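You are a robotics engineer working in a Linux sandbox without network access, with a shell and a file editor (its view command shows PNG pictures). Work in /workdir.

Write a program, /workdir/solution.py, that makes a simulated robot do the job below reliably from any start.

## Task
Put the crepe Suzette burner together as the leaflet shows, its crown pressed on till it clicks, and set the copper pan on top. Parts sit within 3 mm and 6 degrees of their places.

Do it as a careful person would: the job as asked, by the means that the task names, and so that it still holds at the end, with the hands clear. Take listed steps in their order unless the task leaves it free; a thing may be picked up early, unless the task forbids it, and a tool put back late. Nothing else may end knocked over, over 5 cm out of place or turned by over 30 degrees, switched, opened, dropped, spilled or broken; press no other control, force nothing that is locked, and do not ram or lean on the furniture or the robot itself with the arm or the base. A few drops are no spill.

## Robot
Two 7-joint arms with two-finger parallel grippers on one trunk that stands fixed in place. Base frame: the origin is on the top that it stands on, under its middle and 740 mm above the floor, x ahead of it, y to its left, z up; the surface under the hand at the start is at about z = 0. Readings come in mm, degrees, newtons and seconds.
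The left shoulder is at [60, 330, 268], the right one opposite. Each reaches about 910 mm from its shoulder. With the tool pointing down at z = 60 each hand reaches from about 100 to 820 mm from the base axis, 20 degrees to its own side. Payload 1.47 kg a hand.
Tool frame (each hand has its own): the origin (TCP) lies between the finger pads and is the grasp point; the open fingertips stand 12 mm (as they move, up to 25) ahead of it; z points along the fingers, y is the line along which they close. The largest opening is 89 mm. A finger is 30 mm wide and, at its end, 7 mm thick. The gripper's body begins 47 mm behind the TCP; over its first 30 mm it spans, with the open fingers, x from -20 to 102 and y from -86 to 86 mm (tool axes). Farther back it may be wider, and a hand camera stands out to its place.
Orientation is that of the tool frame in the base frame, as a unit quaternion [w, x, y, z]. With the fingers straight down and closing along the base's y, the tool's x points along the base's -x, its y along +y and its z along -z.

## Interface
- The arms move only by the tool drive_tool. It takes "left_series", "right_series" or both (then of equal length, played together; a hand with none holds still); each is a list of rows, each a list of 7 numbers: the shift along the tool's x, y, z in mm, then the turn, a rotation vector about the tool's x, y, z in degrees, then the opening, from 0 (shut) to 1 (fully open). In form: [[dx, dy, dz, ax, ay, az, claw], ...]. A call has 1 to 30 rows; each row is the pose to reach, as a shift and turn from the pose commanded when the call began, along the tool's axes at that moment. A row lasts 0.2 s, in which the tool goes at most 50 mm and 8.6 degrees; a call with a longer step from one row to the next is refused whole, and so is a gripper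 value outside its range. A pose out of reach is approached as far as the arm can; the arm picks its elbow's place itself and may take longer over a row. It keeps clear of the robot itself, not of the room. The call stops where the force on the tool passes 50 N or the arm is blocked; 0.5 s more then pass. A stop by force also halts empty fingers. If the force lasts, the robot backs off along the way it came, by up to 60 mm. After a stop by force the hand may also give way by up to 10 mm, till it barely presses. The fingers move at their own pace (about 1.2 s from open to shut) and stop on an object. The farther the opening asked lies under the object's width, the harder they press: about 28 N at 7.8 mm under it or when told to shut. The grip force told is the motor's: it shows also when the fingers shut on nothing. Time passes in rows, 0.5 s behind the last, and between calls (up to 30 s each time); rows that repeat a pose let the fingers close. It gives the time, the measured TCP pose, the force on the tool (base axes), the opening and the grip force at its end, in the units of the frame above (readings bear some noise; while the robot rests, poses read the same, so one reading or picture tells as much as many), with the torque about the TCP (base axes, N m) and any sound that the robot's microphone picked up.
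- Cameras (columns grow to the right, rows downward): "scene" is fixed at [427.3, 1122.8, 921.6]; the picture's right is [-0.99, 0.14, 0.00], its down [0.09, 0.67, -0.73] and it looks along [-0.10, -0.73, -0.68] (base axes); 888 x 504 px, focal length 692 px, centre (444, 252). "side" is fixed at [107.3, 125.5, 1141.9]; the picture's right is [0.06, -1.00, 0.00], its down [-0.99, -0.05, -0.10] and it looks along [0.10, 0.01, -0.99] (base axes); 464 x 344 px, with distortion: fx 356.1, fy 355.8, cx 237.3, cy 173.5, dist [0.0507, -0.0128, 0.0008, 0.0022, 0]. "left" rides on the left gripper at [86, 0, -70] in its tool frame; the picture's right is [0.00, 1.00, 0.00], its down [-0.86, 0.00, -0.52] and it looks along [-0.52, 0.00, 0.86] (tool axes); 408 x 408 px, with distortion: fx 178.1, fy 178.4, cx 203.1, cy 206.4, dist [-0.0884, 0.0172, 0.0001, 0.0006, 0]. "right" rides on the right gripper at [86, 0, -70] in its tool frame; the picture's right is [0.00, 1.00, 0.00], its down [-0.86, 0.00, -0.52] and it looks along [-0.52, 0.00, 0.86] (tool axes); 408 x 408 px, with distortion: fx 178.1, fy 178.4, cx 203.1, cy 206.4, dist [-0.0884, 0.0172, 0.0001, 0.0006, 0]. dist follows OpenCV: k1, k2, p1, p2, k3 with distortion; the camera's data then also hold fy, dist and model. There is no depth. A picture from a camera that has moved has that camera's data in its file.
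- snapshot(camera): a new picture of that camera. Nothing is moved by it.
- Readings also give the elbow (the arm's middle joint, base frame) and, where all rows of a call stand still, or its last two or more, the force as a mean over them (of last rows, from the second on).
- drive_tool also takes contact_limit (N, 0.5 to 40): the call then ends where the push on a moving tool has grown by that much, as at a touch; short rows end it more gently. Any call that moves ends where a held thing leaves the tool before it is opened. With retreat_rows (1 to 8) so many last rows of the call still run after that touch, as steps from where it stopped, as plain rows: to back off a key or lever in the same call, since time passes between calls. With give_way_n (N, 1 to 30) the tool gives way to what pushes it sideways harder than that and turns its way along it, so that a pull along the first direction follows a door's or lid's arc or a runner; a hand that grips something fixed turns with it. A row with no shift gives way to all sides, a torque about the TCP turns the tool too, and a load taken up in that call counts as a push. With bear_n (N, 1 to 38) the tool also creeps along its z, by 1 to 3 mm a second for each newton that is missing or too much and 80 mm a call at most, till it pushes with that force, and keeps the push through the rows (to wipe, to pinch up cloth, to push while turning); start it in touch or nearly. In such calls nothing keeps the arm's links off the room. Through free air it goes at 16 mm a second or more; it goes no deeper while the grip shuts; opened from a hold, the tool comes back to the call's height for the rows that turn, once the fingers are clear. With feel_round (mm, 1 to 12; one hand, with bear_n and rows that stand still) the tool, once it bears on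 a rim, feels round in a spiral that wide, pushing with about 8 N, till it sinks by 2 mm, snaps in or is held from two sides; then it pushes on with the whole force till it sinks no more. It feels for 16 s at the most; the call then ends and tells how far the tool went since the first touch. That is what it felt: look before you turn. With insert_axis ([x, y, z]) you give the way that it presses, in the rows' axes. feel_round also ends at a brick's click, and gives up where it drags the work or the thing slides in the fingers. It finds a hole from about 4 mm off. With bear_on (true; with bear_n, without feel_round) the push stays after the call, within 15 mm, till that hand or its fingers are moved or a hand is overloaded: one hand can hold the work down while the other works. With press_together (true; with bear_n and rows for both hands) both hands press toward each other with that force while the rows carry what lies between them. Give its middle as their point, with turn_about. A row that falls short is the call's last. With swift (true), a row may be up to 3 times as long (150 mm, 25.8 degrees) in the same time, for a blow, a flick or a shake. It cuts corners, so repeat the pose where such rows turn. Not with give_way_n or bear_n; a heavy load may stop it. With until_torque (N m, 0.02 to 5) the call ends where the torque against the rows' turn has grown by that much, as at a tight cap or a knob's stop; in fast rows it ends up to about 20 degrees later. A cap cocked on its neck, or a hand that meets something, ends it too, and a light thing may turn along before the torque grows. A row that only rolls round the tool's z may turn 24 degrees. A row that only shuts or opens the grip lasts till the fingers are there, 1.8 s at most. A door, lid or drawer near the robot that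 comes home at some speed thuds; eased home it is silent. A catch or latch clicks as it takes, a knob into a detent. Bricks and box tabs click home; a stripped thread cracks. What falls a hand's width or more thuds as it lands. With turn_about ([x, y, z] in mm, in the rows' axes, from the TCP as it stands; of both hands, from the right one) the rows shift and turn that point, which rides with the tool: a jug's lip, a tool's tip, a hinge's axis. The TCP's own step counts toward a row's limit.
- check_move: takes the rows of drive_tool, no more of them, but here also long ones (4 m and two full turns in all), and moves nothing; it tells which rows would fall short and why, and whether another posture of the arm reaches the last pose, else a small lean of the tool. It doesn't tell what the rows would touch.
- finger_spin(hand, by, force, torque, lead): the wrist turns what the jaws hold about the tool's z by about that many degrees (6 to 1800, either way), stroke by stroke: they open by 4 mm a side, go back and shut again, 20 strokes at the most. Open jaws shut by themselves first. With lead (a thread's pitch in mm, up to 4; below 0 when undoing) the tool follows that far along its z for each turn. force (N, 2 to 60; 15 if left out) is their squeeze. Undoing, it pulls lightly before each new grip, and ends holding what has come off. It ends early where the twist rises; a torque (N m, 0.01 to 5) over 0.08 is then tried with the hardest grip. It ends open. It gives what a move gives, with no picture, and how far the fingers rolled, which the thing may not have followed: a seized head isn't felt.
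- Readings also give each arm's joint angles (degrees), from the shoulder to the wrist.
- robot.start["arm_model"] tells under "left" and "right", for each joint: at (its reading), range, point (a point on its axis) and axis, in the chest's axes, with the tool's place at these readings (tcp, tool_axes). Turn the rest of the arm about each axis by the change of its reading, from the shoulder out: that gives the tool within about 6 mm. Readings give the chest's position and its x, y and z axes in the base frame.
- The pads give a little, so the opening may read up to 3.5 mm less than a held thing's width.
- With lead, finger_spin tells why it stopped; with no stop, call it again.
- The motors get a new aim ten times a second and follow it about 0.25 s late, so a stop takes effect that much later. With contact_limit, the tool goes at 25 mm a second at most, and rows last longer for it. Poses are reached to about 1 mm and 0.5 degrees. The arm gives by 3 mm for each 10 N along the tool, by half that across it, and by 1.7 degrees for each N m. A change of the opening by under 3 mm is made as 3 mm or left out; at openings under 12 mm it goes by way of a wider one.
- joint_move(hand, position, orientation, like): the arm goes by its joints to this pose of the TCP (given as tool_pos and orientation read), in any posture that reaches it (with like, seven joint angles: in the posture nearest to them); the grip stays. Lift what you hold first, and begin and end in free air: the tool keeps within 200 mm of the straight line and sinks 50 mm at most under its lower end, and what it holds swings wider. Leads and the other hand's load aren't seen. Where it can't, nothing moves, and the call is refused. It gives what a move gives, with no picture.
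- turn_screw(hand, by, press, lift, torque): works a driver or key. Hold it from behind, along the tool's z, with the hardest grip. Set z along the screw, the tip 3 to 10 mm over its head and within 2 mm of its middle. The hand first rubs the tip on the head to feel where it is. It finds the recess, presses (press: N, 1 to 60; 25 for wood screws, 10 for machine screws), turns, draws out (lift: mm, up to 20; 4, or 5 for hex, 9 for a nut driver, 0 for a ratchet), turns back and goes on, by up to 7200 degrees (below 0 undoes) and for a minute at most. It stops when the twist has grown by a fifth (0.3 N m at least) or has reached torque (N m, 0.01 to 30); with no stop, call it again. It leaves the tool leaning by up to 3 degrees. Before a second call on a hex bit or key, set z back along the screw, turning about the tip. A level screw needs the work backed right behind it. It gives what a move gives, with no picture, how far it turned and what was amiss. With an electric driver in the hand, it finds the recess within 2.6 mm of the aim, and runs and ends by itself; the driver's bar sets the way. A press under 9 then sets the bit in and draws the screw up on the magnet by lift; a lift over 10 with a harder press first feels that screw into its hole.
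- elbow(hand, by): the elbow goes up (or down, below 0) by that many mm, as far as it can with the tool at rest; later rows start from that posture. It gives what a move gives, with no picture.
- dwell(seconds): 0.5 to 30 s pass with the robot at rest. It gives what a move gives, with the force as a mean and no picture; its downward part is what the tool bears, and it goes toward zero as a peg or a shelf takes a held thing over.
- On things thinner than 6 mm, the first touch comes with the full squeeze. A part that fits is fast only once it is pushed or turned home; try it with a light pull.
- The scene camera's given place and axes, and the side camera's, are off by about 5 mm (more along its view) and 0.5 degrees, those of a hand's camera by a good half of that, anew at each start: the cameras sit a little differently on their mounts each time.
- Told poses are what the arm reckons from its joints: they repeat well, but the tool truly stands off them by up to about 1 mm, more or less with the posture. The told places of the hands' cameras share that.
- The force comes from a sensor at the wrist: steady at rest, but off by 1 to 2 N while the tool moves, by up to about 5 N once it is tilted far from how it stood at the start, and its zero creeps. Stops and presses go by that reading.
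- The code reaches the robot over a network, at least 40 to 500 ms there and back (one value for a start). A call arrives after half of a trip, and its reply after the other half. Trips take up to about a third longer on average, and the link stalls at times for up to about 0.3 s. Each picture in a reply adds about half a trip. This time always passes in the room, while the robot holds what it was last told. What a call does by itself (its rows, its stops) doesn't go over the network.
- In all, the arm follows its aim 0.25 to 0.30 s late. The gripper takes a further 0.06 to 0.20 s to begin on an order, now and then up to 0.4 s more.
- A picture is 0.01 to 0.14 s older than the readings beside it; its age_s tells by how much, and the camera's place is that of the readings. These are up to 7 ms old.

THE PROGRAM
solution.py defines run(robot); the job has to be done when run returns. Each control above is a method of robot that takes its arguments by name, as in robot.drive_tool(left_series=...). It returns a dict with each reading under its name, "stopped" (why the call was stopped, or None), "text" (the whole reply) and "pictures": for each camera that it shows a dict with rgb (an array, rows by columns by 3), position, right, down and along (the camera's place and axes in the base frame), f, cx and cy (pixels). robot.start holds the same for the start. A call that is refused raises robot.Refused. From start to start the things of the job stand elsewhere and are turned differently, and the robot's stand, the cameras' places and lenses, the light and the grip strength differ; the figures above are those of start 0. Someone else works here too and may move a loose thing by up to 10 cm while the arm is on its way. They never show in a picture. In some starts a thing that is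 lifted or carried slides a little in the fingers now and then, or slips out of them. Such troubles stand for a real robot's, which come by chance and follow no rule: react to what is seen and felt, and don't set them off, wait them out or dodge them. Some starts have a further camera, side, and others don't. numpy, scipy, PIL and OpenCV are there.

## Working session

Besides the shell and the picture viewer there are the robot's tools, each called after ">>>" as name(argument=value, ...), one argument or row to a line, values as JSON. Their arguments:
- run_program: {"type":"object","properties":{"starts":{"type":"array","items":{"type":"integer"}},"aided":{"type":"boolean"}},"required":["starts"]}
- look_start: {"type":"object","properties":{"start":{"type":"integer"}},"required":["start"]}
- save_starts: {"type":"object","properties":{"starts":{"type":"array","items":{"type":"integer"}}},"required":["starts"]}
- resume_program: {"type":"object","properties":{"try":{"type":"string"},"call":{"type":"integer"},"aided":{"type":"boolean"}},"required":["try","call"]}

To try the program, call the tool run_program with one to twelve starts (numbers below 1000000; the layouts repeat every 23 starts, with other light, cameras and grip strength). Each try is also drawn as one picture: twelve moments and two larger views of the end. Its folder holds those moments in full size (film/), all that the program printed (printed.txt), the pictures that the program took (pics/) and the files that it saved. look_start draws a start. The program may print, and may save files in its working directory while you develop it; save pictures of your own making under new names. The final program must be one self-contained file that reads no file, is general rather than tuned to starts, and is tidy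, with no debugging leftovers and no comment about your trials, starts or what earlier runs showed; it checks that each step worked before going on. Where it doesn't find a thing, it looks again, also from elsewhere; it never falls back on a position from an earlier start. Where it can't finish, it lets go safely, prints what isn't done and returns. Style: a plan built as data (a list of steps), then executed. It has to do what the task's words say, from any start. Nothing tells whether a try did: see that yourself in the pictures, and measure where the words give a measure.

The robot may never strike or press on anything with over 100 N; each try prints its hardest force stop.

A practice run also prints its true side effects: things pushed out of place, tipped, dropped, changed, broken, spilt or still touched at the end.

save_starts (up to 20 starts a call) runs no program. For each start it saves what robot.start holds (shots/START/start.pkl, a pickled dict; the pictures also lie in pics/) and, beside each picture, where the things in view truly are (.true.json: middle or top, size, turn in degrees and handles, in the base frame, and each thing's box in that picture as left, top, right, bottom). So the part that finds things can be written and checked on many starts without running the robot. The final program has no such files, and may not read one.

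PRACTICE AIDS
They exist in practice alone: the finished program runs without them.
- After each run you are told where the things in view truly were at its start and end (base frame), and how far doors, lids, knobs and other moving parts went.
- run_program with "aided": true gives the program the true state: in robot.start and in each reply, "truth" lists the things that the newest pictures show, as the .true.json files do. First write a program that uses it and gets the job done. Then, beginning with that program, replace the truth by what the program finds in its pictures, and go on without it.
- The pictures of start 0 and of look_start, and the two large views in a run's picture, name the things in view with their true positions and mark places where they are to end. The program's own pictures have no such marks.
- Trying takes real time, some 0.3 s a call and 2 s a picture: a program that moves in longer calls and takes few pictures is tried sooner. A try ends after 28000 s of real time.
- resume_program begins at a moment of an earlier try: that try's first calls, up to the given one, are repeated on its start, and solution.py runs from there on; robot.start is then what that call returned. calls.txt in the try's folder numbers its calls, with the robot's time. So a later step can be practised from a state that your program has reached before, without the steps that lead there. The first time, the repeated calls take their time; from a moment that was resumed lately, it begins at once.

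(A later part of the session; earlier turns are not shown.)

```bash
cd /workdir && ls && wc -l src/*.py && cat src/a_geom.py src/b_arm.py
```

```text
HE.pkl
dev.py
devfit.py
devlib.py
devtruth.py
e1.py
exp1.py
feas.py
fit1.py
fit2.py
fit3.py
geo.py
hough.py
kin.py
lay.py
lay2.py
m1.py
m2.py
meas.py
ovl.py
ovl2.py
pics
runs
shots
show.py
show_truth.py
solution.py
src
start0
t1.py
t2.py
v
   86 src/a_geom.py
  211 src/b_arm.py
  286 src/c_parts.py
  259 src/d_vision.py
   51 src/e_reach.py
  893 total
from dataclasses import dataclass, replace
from functools import cached_property
from typing import Callable

import cv2
import numpy as np
from scipy.fft import fft2, ifft2, next_fast_len
from scipy.sparse.csgraph import dijkstra
from scipy.spatial.transform import Rotation

# ----------------------------------------------------------------------------
# Geometry. Lengths are in mm, angles in degrees, poses are 4 x 4 matrices.
# ----------------------------------------------------------------------------

X, Y, Z = 0, 1, 2


def spin(axis, degrees):
    """Rotation matrices about one coordinate axis."""
    angle = np.radians(np.asarray(degrees, float))
    i, j = ((1, 2), (2, 0), (0, 1))[axis]
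    matrix = np.zeros(angle.shape + (3, 3))
    matrix[..., axis, axis] = 1
    matrix[..., i, i] = matrix[..., j, j] = np.cos(angle)
    matrix[..., j, i] = np.sin(angle)
    matrix[..., i, j] = -np.sin(angle)
    return matrix


def frame(position=(0, 0, 0), rotation=np.eye(3)):
    pose = np.zeros(np.shape(position)[:-1] + (4, 4))
    pose[..., :3, :3], pose[..., :3, 3], pose[..., 3, 3] = rotation, position, 1
    return pose


def shift(x=0.0, y=0.0, z=0.0):
    return frame((x, y, z))


def turn(axis, degrees):
    return frame(rotation=spin(axis, degrees))


def upright(x, y, z=0.0, yaw=0.0):
    return frame((x, y, z), spin(Z, yaw))


def inverse(pose):
    return frame(-pose[:3, :3].T @ pose[:3, 3], pose[:3, :3].T)


def carry(pose, points):
    return np.asarray(points, float) @ pose[:3, :3].T + pose[:3, 3]


def from_twist(twist):
    """The pose for a shift and a rotation vector."""
    return frame(twist[..., :3], Rotation.from_rotvec(twist[..., 3:], degrees=True).as_matrix())


def to_twist(pose):
    return np.r_[pose[:3, 3], Rotation.from_matrix(pose[:3, :3]).as_rotvec(degrees=True)]


def wrap(degrees, period=360):
    return (np.asarray(degrees) + period / 2) % period - period / 2


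def heading(vector):
    return float(np.degrees(np.arctan2(vector[1], vector[0])))


def yaw_of(pose):
    return heading(pose[:3, X])


def lean_of(pose):
    return float(np.degrees(np.arccos(np.clip(pose[Z, Z], -1, 1))))


def length(vectors):
    return np.linalg.norm(vectors, axis=-1)


def between(values, low, high):
    return (values > low) & (values < high)


@dataclass
class Block:
    """A box with rounded upright edges that stands on its pose; a cylinder is all rounding."""

    pose: np.ndarray
    height: float
    radius: float = 0.0
    half_x: float = 0.0
    half_y: float = 0.0
    bore: float = 0.0
    trust: float = 1.0       # gaps count so many times over where the block's place is known closely
    least: float = -np.inf   # no gap counts as less, for a place that is only better avoided

    def placed(self, pose, trust=1.0):
        return replace(self, pose=pose @ self.pose, trust=trust)

    def distance(self, points):
        x, y, z = np.moveaxis((points - self.pose[:3, 3]) @ self.pose[:3, :3], -1, 0)
        beside = corner_distance(abs(x) - self.half_x, abs(y) - self.half_y) - self.radius
        if self.bore:
            beside = np.maximum(beside, self.bore - np.hypot(x, y))
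        return corner_distance(beside, np.maximum(-z, z - self.height))

    def balls(self):
        """Balls (x, y, z, radius) that roughly fill a block that is no wider than long."""
        radius = self.radius + self.half_y
        inset = min(radius / 2, self.height / 2)
        return placed_balls(self.pose, np.array([
            (x, 0, z, radius) for x in np.arange(-self.half_x, self.half_x + 1, 22.0)
            for z in np.arange(inset, self.height - inset + 1, 20.0)]))


def placed_balls(pose, balls):
    return np.c_[carry(pose, balls[:, :3]), balls[:, 3]]


def corner_distance(a, b):
    """Signed distance from the quadrant in which both a and b are negative."""
    return np.hypot(np.maximum(a, 0), np.maximum(b, 0)) + np.minimum(np.maximum(a, b), 0)


# ----------------------------------------------------------------------------
# The arms: kinematics, bulk and paths through free air
# ----------------------------------------------------------------------------

UPPER_ARM = np.array([52.5, 0, 293.0])
FOREARM = np.array([-77.5, 0, 342.5])
WRIST_TO_TCP = np.array([-76.0, 0, 247.0])
FINGERS_DOWN = frame(rotation=np.diag([-1.0, 1, -1]))
CAMERA_PLACE = np.array([86.0, 0, -70])
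FULL_GAP = 89.0
JOINT_WEIGHT = np.array([1, 1, 0.7, 0.8, 0.5, 0.5, 0.2])
PATH_MARGIN = 25.0      # kept from everything on the way
OWN_MARGIN = 5.0        # added where an arm comes near itself
FINGERTIP_GRACE = 18.0  # fingertips may come this much nearer to the table

# Balls (link, x, y, z, radius) that cover the left arm; the right one is its mirror image.
LINK_BALLS = np.array([
    (1, 0, -60, 0, 60), (1, 0, -52, 70, 60), (1, 0, -15, 130, 58), (1, 0, 0, 190, 55),
    (2, 25, 0, 245, 55), (2, 52, 0, 293, 58),
    (3, 0, 72, 0, 60), (3, -62, 70, 45, 62), (3, -77, 30, 110, 60), (3, -77, 0, 170, 52),
    (4, 0, 20, -120, 50), (4, 0, 55, -60, 46), (4, 0, 55, 0, 50),
    (5, 0, 0, 0, 50), (5, -76, 0, -5, 52), (5, -76, 0, 40, 48), (5, -76, 0, 85, 48)])
UPPER_BALLS, LOWER_BALLS = slice(0, 4), slice(10, None)

# The pole that stands between the arms.
POLE = [Block(shift(), 50, radius=52), Block(shift(), 110, radius=25),
        Block(shift(-20, 0, 83), 28, radius=20, half_x=77, half_y=13),
        Block(shift(0, 0, 105) @ turn(Y, -15.3), 760, radius=24),
        Block(shift(-60, 0, 780), 200, radius=60, half_x=130)]


def finger_reach(gap):
    """How far the fingertips stand ahead of the TCP at this opening."""
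    return np.sqrt(55**2 - (gap / 2 - 8.9) ** 2) - 30


def gripper_balls(gap):
    """Balls (x, y, z, radius) in the tool frame that cover the gripper and its camera."""
    y, z = gap / 2, finger_reach(gap)
    finger = [(x, y + 4, z - back, 5) for x in (-10, 0, 10) for back in (5, 15, 25)]
    finger += [(x, y + 10, z - 36, 10) for x in (-6, 6)]
    linkage = [(0, y + 18, z - 48, 16), (0, y + 25, z - 61, 19), (0, y / 2 + 32, -72, 22)]
    side = np.array(finger + linkage + [(0, 33, -68, 29), (0, 24, -100, 37), (0, 48, -155, 15)])
    middle = [(0, 0, -68, 29), (0, 0, -135, 45), (-40, 0, -90, 22), (-40, 0, -112, 22),
              (98, 0, -82, 22), (72, 0, -100, 13), (50, 0, -116, 13)]
    return np.vstack([side, side * (1, -1, 1, 1), middle])


class Arm:
    """The geometry of one arm. Joint angles come singly or as rows."""

    def __init__(self, name, start):
        model = start["arm_model"][name]
        self.shoulder = np.add(start["chest position"], model["point"][0])
        self.side = np.sign(self.shoulder[Y])
        self.sense = np.where(np.arange(7) % 2, 1, model["axis"][0][Z])
        self.low, self.high = np.array(model["range"]).T
        foot = shift(*self.shoulder[:2])
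        self.column = [Block(foot, 20, radius=64), Block(foot, 325, radius=52),
                       Block(foot @ shift(-60), 90, radius=10, half_x=30, half_y=25)]

    def links(self, joints):
        """The place and the axes of each link; the last one is the tool."""
        angles = np.asarray(joints, float) * self.sense
        place = np.broadcast_to(self.shoulder, angles.shape[:-1] + (3,))
        axes, links = np.eye(3), []
        for index, offset in enumerate((None, None, None, UPPER_ARM, FOREARM, None, WRIST_TO_TCP)):
            if offset is not None:
                place = place + axes @ offset
            axes = axes @ spin(Y if index % 2 else Z, angles[..., index] + 180 * (index == 6))
            links.append((place, axes))
        return links

    def tool(self, joints):
        return frame(*self.links(joints)[-1])

    def balls(self, joints, tool_balls):
        """Centres and radii of the balls that cover the arm and what rides on its tool."""
        links = self.links(joints)
        groups = [LINK_BALLS[LINK_BALLS[:, 0] == index, 1:4] * (1, self.side, 1) for index in range(6)]
        centres = [place[..., None, :] + group @ np.swapaxes(axes, -1, -2)
                   for (place, axes), group in zip(links, groups + [tool_balls[:, :3]])]
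        return np.concatenate(centres, -2), np.r_[LINK_BALLS[:, 4], tool_balls[:, 3]]

    def clearance(self, joints, tool_balls, room):
        """The least gap between the arm and the table, the room's blocks or itself."""
        centres, radii = self.balls(joints, tool_balls)
        gaps = centres[..., Z] - radii + np.where(radii <= 10, FINGERTIP_GRACE, 0)
        for block in room:
            gaps = np.minimum(gaps, np.maximum((block.distance(centres) - radii) * block.trust, block.least))
        lower = centres[..., LOWER_BALLS, :]
        own = length(lower[..., None, :] - centres[..., None, UPPER_BALLS, :]) - radii[UPPER_BALLS]
        own = np.min([own.min(-1)] + [block.distance(lower) for block in self.column], 0)
        gaps[..., LOWER_BALLS] = np.minimum(gaps[..., LOWER_BALLS], own - radii[LOWER_BALLS] - OWN_MARGIN)
        return gaps.min(-1)

    def postures(self, pose):
        """Joint angles that put the tool there, sampled along the elbow's free swing."""
        axes = pose[:3, :3] * (-1, -1, 1)
        away = axes.T @ (pose[:3, 3] - self.shoulder)
        j7 = wrap(heading((-away[X], away[Y])) + np.arange(-180, 180, 3.0))
        wrist_axes = axes @ spin(Z, -j7)
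        span = pose[:3, 3] - wrist_axes @ WRIST_TO_TCP - self.shoulder
        upper, fore = length(UPPER_ARM), length(FOREARM)
        with np.errstate(invalid="ignore"):
            j4 = np.degrees(np.arccos((length(span) ** 2 - upper**2 - fore**2) / (2 * upper * fore))
                            + np.arctan2(*UPPER_ARM[::2]) - np.arctan2(*FOREARM[::2]))
            by_elbow = spin(Y, -j4) @ UPPER_ARM + FOREARM
            by_wrist = np.einsum("nji,nj->ni", wrist_axes, span)
            roll = np.degrees(np.arcsin(-by_wrist[:, Y] / by_elbow[:, X]))
        found = []
        for j5 in (roll, wrap(180 - roll)):
            j6 = wrap(np.degrees(np.arctan2(by_elbow[:, X] * np.cos(np.radians(j5)), by_elbow[:, Z])
                                 - np.arctan2(by_wrist[:, X], by_wrist[:, Z])))
            ball = wrist_axes @ spin(Y, -j6) @ spin(Z, -j5) @ spin(Y, -j4)
            for way in (1, -1):
                j1 = np.degrees(np.arctan2(way * ball[:, 1, 2], way * ball[:, 0, 2]))
                j2 = np.degrees(way * np.arccos(np.clip(ball[:, 2, 2], -1, 1)))
                j3 = np.degrees(np.arctan2(way * ball[:, 2, 1], -way * ball[:, 2, 0]))
                found.append(np.stack([j1, j2, j3, j4, j5, j6, j7], 1))
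        joints = np.concatenate(found) * self.sense
        return joints[between(joints, self.low + 4, self.high - 4).all(1)]

    def strain(self, joints):
        """How awkward postures are: twisted, stretched out or near the joints' ends."""
        spare = np.minimum(joints - self.low, self.high - joints)
        return ((joints[..., 2] / 45) ** 2 + (joints[..., 4] / 70) ** 2 + (joints[..., 6] / 200) ** 2
                + ((np.maximum(22 - spare, 0) / 10) ** 2).sum(-1)
                + (np.maximum(55 - joints[..., 3], 0) / 15) ** 2)

    def nearest(self, pose, joints):
        """The posture for this pose that lies closest to the given one, if there is any."""
        found = self.postures(pose)
        return found[length((found - joints) * JOINT_WEIGHT).argmin()] if len(found) else None

    def path(self, start, goal, tool_balls, room):
        """Postures to pass through from start to goal in free air, or None."""
        ends = np.array([start, goal])
        at_ends = self.clearance(ends, tool_balls, room)

        def free(joints):
            from_ends = length((joints[:, None] - ends) * JOINT_WEIGHT)
            needed = np.minimum((at_ends - 3 + from_ends).min(1), PATH_MARGIN)
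            return self.clearance(joints, tool_balls, room) > needed

        raised = [ends.T @ (1 - share, share) + (0, -back, 0, -out, 0, back + out, 0)
                  for share in (0, 0.5, 1) for back in (0, 10, 22, 40) for out in (-15, 0, 12, 28)]
        chance = np.random.default_rng(0)
        scattered = chance.choice(raised, 120) + chance.normal(0, 22, (120, 7))
        nodes = np.clip(np.vstack([raised, scattered]), self.low + 8, self.high - 8)
        nodes = np.vstack([ends, nodes[free(nodes)]])
        costs = length((nodes[:, None] - nodes) * JOINT_WEIGHT) + 10
        checked = set()
        while len(checked) < 1500:
            before = dijkstra(costs, indices=1, return_predecessors=True)[1]
            route = [0]
            while route[-1] > 1 or len(route) == 1:
                route.append(before[route[-1]])
            if route[-1] < 0:
                break
            fresh = [leg for leg in zip(route, route[1:]) if leg not in checked]
            if not fresh:
                return list(nodes[route[1:]])
            a, b = fresh[0]
            checked |= {(a, b), (b, a)}
            if not free(np.linspace(nodes[a], nodes[b], int(costs[a, b] / 1.5))).all():
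                costs[a, b] = costs[b, a] = 0
        return None
```

```bash
cd /workdir && cat src/c_parts.py src/e_reach.py
```

```text
# ----------------------------------------------------------------------------
# The things on the table. Each has its own frame, with z = 0 under its foot.
# ----------------------------------------------------------------------------

EDGE_STEP = 2.0
EDGE, DARK, WARM = "edge", "dark", "warm"


def circle(radius, z, x=0.0, y=0.0, arc=(0, 360)):
    """Edge samples: rows of a point and the edge's direction there."""
    count = round(np.radians(arc[1] - arc[0]) * radius / EDGE_STEP)
    angle = np.radians(arc[0] + (np.arange(count) + 0.5) / count * (arc[1] - arc[0]))
    cos, sin = np.cos(angle), np.sin(angle)
    return np.c_[x + radius * cos, y + radius * sin, z + 0 * angle, -sin, cos, 0 * angle]


def line(start, end, step=EDGE_STEP):
    span = np.subtract(end, start, dtype=float)
    count = max(2, round(length(span) / step))
    share = np.arange(1, count + 1)[:, None] / (count + 1)
    return np.c_[start + share * span, np.tile(span / length(span), (count, 1))]


def rings(radii, z, x=0.0, y=0.0):
    return np.vstack([circle(radius, z, x, y) for radius in radii])


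def stripes(x0, x1, ys, z):
    return np.vstack([line((x0, y, z), (x1, y, z)) for y in ys])


def plate(outline, half):
    """The edges of a plate with this outline in x and z."""
    sides = [line((a[0], y, a[1]), (b[0], y, b[1])) for a, b in zip(outline, outline[1:]) for y in (-half, half)]
    corners = [line((x, -half, z), (x, half, z), 1.0) for x, z in dict.fromkeys(outline)]
    return np.vstack(sides + corners)


def box(x0, x1, half, z0, z1):
    return plate([(x0, z0), (x0, z1), (x1, z1), (x1, z0), (x0, z0)], half)


def moved(pose, edges):
    return np.c_[carry(pose, edges[:, :3]), edges[:, 3:] @ pose[:3, :3].T]


@dataclass
class Grasp:
    tool: np.ndarray    # the tool's pose in the part's frame
    width: float
    opening: float
    cost: float
    inset: float = 0.0  # so much of the way in and out goes along the fingers


def pinches(place, width, opening, tilts=(0, 15, -15, 30, -30), cost=0.0):
    """Grasps whose fingertips reach down to `place` and close along its y, upright or leaning."""
    grasps = []
    for tilt in tilts:
        lean = np.sin(np.radians(tilt))
        tool = place @ shift(z=(15 - 20 * abs(lean)) * abs(lean)) @ turn(Y, tilt) @ turn(Z, 180) @ FINGERS_DOWN
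        tool = tool @ shift(-20 * lean, 0, -finger_reach(width))
        grasps.append(Grasp(tool, width, opening, cost + abs(tilt) / 12 + (tilt < 0)))
    return grasps


@dataclass(eq=False)
class Shape:
    name: str
    edges: np.ndarray
    solid: Callable      # solid(x, y, z) is true inside the thing
    bulk: list           # blocks that enclose it
    marks: list = ()     # (kind, level samples, weight): what it is known by from afar
    drums: list = ()     # upright cylinders (radius, bottom, top), whose outline depends on the view
    period: float = 360  # it is the same after a turn by so much; 0 if it is round
    grasps: list = ()

    def outline(self, eye):
        """Its edges for an eye at this place in its frame."""
        edges = [self.edges]
        for radius, bottom, top in self.drums:
            if length(eye[:2]) > radius:
                aside = np.degrees(np.arccos(radius / length(eye[:2])))
                upright_edge = line((radius + 0.01, 0, bottom), (radius + 0.01, 0, top))
                edges += [moved(turn(Z, heading(eye) + way * aside), upright_edge) for way in (-1, 1)]
        return np.vstack(edges)


def base_shape():
    """The post with its notch stands towards -y."""
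    post = [plate([(x * 14.5, 16), (x * 9.6, 71.8)], 7.35) for x in (-1, 1)]
    post.append(plate([(-4.55, 64.8), (4.55, 64.8)], 7.35))
    steps = [circle(*step) for step in ((84.8, 1.8), (84.8, 12), (80.9, 16), (56.1, 16), (53.4, 24),
                                        (31.1, 24), (31.1, 32.2), (27.3, 32.2))]

    def solid(x, y, z):
        r = np.hypot(x, y)
        body = z < np.interp(r, [53.4, 56, 56.05, 80.9, 84.7, 84.75], [24, 22, 16, 16, 12, -99])
        top = np.interp(abs(x), [4.55, 7.6, 9.6, 14.5, 14.6], [64.8, 71.8, 71.8, 16, -99])
        return (z > 1.8) & (body | between(r, 27.3, 31.1) & (z < 32.2) | between(y, -69.8, -55.1) & (z < top))

    return Shape(
        "burner base", np.vstack(steps + [moved(shift(0, -62.45), np.vstack(post))]), solid,
        bulk=[Block(shift(), 16, 85), Block(shift(), 24, 56), Block(shift(), 32, 31, bore=26),
              Block(shift(0, -62.5), 72, half_x=12, half_y=7.5)],
        marks=[(EDGE, circle(84.8, 10), 0.3), (DARK, rings((45, 75), 16), 0.3), (WARM, circle(29, 32), 0.2),
               (WARM, rings((3, 6), 62, 0, -62), 0.1), (WARM, rings((3, 6), 32, 0, -62), 0.1)])


def cup_shape():
    def solid(x, y, z):
        r = np.hypot(x, y)
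        return (r < 25) & between(z, 0, np.where(r > 21.85, 36, 4))

    return Shape(
        "fuel cup", np.vstack([rings((25, 21.85), 36), circle(25, 0), circle(21.85, 4)]), solid,
        bulk=[Block(shift(), 36, 25)],
        marks=[(EDGE, circle(25, 36), 0.4), (EDGE, circle(21.85, 36), 0.6), (EDGE, circle(23, 3), 0.3),
               (WARM, rings((5, 12, 19), 36), -1.0)],
        drums=[(25, 2, 35)], period=0, grasps=pinches(shift(z=12), 50, 70))


def wick_shape():
    def solid(x, y, z):
        return between(z, 0, np.interp(np.hypot(x, y), [5.2, 6.95, 7, 20.9, 21], [54, 51, 26, 26, -99]))

    return Shape(
        "wick block", np.vstack([rings((21, 7), 26), circle(21, 1.5), circle(5.2, 54)]), solid,
        bulk=[Block(shift(), 26, 21), Block(shift(), 54, 7)],
        marks=[(EDGE, circle(21, 26), 0.5), (EDGE, circle(21, 3), 0.3), (WARM, rings((2, 4), 36), 0.25),
               (WARM, rings((2, 4), 46), 0.25), (WARM, rings((17, 26), 26), -0.5)],
        drums=[(21, 3, 25), (7, 27, 51)], period=0, grasps=pinches(shift(z=35), 14, 34))


def crown_shape():
    def solid(x, y, z):
        return between(np.hypot(x, y), 7.8, 29) & between(z, 0, 14)

    return Shape(
        "burner crown", np.vstack([rings((29, 7.8), 14), circle(29, 0)]), solid,
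        bulk=[Block(shift(), 14, 29)],
        marks=[(EDGE, circle(29, 14), 0.5), (EDGE, circle(7.8, 14), 0.15), (WARM, rings((13, 19, 25), 14), 0.45),
               (WARM, rings((39, 45), 14), -0.6)],
        drums=[(29, 1, 13)], period=0, grasps=pinches(shift(z=2.5), 58, 78))


def regulator_shape():
    """The disc lies at the origin and the arm runs along x."""
    edges = [circle(25, z, arc=(10, 350)) for z in (0, 3.1)] + [stripes(26, 83, (-3.7, 3.7), z) for z in (0, 3.1)]
    edges += [circle(2.54, 3.1, *(spin(Z, angle) @ (18.57, 0, 0))[:2]) for angle in range(0, 360, 30)]
    edges += [rings((11.57, 7.64), 11), circle(11.57, 3.1), box(84.1, 119.7, 7.7, 0, 14)]

    def solid(x, y, z):
        r = np.hypot(x, y)
        return ((between(r, 7.64, 25) | between(x, 20, 90) & (abs(y) < 3.7)) & between(z, 0, 3.1)
                | between(r, 7.64, 11.57) & between(z, 0, 11)
                | between(x, 84.1, 119.7) & (abs(y) < 7.7) & between(z, 0, 14))

    grasps = pinches(upright(100, 0, 3, 180), 16, 36) + pinches(upright(100, 0, 3, 0), 16, 36, cost=4)
    for yaw in (0, 45, 135, 180, 225, 315):
        grasps += pinches(upright(0, 0, 4.8, yaw), 23.1, 40, cost=4)
    return Shape(
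        "flame regulator", np.vstack(edges), solid,
        bulk=[Block(shift(), 3, 25), Block(shift(), 11, 11.6), Block(shift(55), 3, half_x=35, half_y=4),
              Block(shift(102), 14, half_x=18, half_y=7.7)],
        marks=[(EDGE, circle(25, 3), 0.35), (EDGE, stripes(28, 82, (-3.7, 3.7), 3), 0.3),
               (EDGE, stripes(86, 118, (-8.5, 8.5), 10), 0.2), (DARK, stripes(88, 116, (-4, 0, 4), 10), 0.4),
               (DARK, stripes(70, 135, (-24, 24), 10), -0.4), (WARM, rings((12, 20), 3), -0.4)],
        grasps=grasps)


NOTCHES = (90, -30, 210)


def guard_shape():
    """The window faces -y, as the base's post does."""
    edges = []
    for radius in (57, 60):
        front = -np.sqrt(radius**2 - 15**2)
        edges += [circle(radius, 0, arc=(-73, 253)), circle(radius, 62, arc=(-103, -77))]
        edges += [line((x, front, 0), (x, front, 62)) for x in (-15, 15)]
        edges += [circle(radius, 84, arc=(angle + 5, angle + 115)) for angle in NOTCHES]
    notch = moved(shift(0, -58.33), plate([(-4.5, 84), (-4.5, 70), (4.5, 70), (4.5, 84)], 1.5))
    edges += [moved(turn(Z, angle + 90), notch) for angle in NOTCHES]

    def solid(x, y, z):
        in_notch = (abs(wrap(np.degrees(np.arctan2(y, x)) - 90, 120)) < 4.55) & (z > 70)
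        in_window = (abs(x) < 15) & (y < 0) & (z < 62)
        return between(np.hypot(x, y), 57, 60) & between(z, 0, 84) & ~in_notch & ~in_window

    grasps = [grasp for angle in NOTCHES for offset in (30, 60, 90) for way in (90, -90)
              for grasp in pinches(turn(Z, angle + offset) @ upright(57.7, 0, 60, way), 5, 26, (0, 15, -15))]
    return Shape(
        "wind guard", np.vstack(edges), solid,
        bulk=[Block(shift(), 84, 60, bore=57)],
        marks=[(EDGE, rings((56.5, 60.5), 84), 0.5), (WARM, circle(58.5, 76), 0.35), (WARM, circle(58.5, 32), 0.35)],
        drums=[(60, 2, 83)], grasps=grasps)


def support_shape():
    """The slot that straddles the guard's wall lies at the origin, the tall tip towards x."""
    outline = [(-14.6, 0), (-14.6, 16), (-34.6, 30.3), (-34.6, 42.2), (17.5, 42.2), (22.5, 49),
               (29, 49), (29, 32.3), (14.6, 16), (14.6, 0)]

    def solid(x, y, z):
        top = np.interp(x, [17.5, 22.5], [42.2, 49])
        bottom = np.interp(x, [-34.6, -14.6, -14.5, 14.5, 14.6, 29], [30.3, 16, 0, 0, 16, 32.3])
        return (abs(y) < 3.95) & between(x, -34.6, 29) & between(z, bottom, top)

    grasps = pinches(upright(21, 0, 24, 180), 8, 22) + pinches(upright(-22, 0, 25, 0), 8, 22, cost=0.5)
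    grasps += [grasp for yaw in (0, 180) for grasp in pinches(upright(0, 0, 33, yaw), 8, 22, cost=4)]
    return Shape(
        "pan support", plate(outline, 4), solid,
        bulk=[Block(shift(-3, 0, 16), 30, half_x=32, half_y=4), Block(shift(), 16, half_x=15, half_y=4)],
        grasps=grasps)


SLOTS = [shift(0, y, 4) for y in (-45, 0, 45)]


def rack_shape():
    def solid(x, y, z):
        return (abs(x) < 30) & (abs(y) < 65) & between(z, 0, 16)

    edges = box(-30, 30, 65, 0, 16)
    return Shape(
        "slotted block", edges, solid,
        bulk=[Block(shift(), 16, half_x=30, half_y=65)],
        marks=[(EDGE, edges[edges[:, Z] == 16], 0.6), (WARM, stripes(-26, 26, (-59, -22, 22, 59), 16), 0.5),
               (WARM, stripes(-26, 26, (-80, 80), 16), -0.3)],
        period=180)


def pan_shape():
    """The bowl lies at the origin and the handle runs along x."""
    handle = [(91, 23), (112, 35), (200, 43), (200, 34.6), (112, 26.6), (95, 17)]

    def solid(x, y, z):
        r = np.hypot(x, y)
        return ((r < 89.8) & between(z - np.interp(r, [69, 89.8], [2, 27]), -3, -0.2)
                | (abs(y) < 7.4) & between(x, 89, 200)
                & between(z - np.interp(x, [91, 112, 200], [23, 35, 43]), -8.4, 0))

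    on_wall = shift(78.6, 0, 12.9) @ turn(Y, 39.8)
    grasps = [replace(grasp, inset=32) for angle in range(30, 331, 15) for way in (90, -90) for grasp in
              pinches(turn(Z, angle) @ on_wall @ turn(Z, way), 3, 16, [0], abs(np.sin(np.radians(angle))))]
    return Shape(
        "copper pan", np.vstack([circle(89.8, 27), circle(69, 2), plate(handle, 7.4)]), solid,
        bulk=[Block(shift(), 28, 90), Block(shift(145, 0, 20), 24, half_x=55, half_y=7.4)],
        marks=[(EDGE, circle(89.8, 26), 0.45), (EDGE, circle(69, 3), 0.3),
               (WARM, stripes(105, 195, (-3, 3), 36), 0.35)],
        grasps=grasps)


def leaflet_shape():
    """A printed board that leans back towards y."""
    sheet = shift(0, -94) @ turn(X, 62.5)

    def printed(x0, x1, up):
        return moved(sheet, line((x0, up, 0), (x1, up, 0), 4))

    def solid(x, y, z):
        return (abs(x) < 210) & (y < 45) & between(z, 0, (y + 93) * 1.9)

    rules = [printed(-205, 205, up) for up in (0, 92, 179, 268, 297)]
    columns = [moved(sheet, line((x, 92, 0), (x, 268, 0), 4)) for x in (-210, -102, 0, 102, 210)]
    return Shape(
        "leaflet", np.vstack(rules + columns), solid,
        bulk=[Block(sheet @ shift(0, 150, -100), 102, half_x=212, half_y=152)],
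        marks=[(EDGE, rule, 0.25) for rule in rules] + [(DARK, printed(-190, -110, 210), 0.15),
                                                        (WARM, printed(-130, -90, 35), 0.05)])


def wall_shape():
    """A wall whose foot runs along x. Odds and ends may stand before it."""
    return Shape(
        "wall", line((-700, 0, 0), (700, 0, 0), 5), lambda x, y, z: y > 1,
        bulk=[Block(shift(0, 495), 2000, half_x=3000, half_y=500),
              Block(shift(0, -70), 140, half_x=3000, half_y=70, least=8)])


BASE, CUP, WICK, CROWN, REGULATOR = base_shape(), cup_shape(), wick_shape(), crown_shape(), regulator_shape()
GUARD, SUPPORT, RACK, PAN = guard_shape(), support_shape(), rack_shape(), pan_shape()
LEAFLET, WALL = leaflet_shape(), wall_shape()


# ----------------------------------------------------------------------------
# Choosing how an arm takes a part and sets it down
# ----------------------------------------------------------------------------

@dataclass
class Stance:
    cost: float
    tool: np.ndarray    # the tool's pose at the foot of an upright stroke
    joints: np.ndarray  # the posture at its top


def crowding(clearance):
    return np.where(clearance < 3, np.inf, (np.maximum(22 - clearance, 0) / 8) ** 2)


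def stance(arm, tool, rise, balls, room, limit=np.inf, like=None):
    """The best way to work an upright stroke that ends at this pose, if one costs less than limit."""
    options = arm.postures(tool)
    costs = arm.strain(options)
    if like is not None:
        costs = costs + length((options - like) * JOINT_WEIGHT) / 60
    order = np.argsort(costs)[:60:2]
    order = order[costs[order] < limit]
    if not len(order):
        return None
    costs = costs[order] + crowding(arm.clearance(options[order], balls, room))
    if costs.min() >= limit:
        return None
    stroke = [options[order[costs.argmin()]]]
    for height in np.linspace(0, rise, 4)[1:]:
        joints = arm.nearest(shift(z=height) @ tool, stroke[-1])
        if joints is None or abs(joints - stroke[-1]).max() > 28:
            return None
        stroke.append(joints)
    stroke = np.array(stroke)
    cost = max(costs.min(), (arm.strain(stroke) + crowding(arm.clearance(stroke, balls, room))).max())
    return Stance(cost, tool, stroke[-1]) if cost < limit else None


def best_stance(arm, tools, rise, balls, room, limit=np.inf, like=None):
    best = None
    for tool in tools:
        best = stance(arm, tool, rise, balls, room, best.cost if best else limit, like) or best
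    return best


def turns_of(shape, pose):
    """All the poses that come to the same for this shape."""
    return [pose @ turn(Z, yaw) for yaw in np.arange(0, 360, shape.period or 15)]
```

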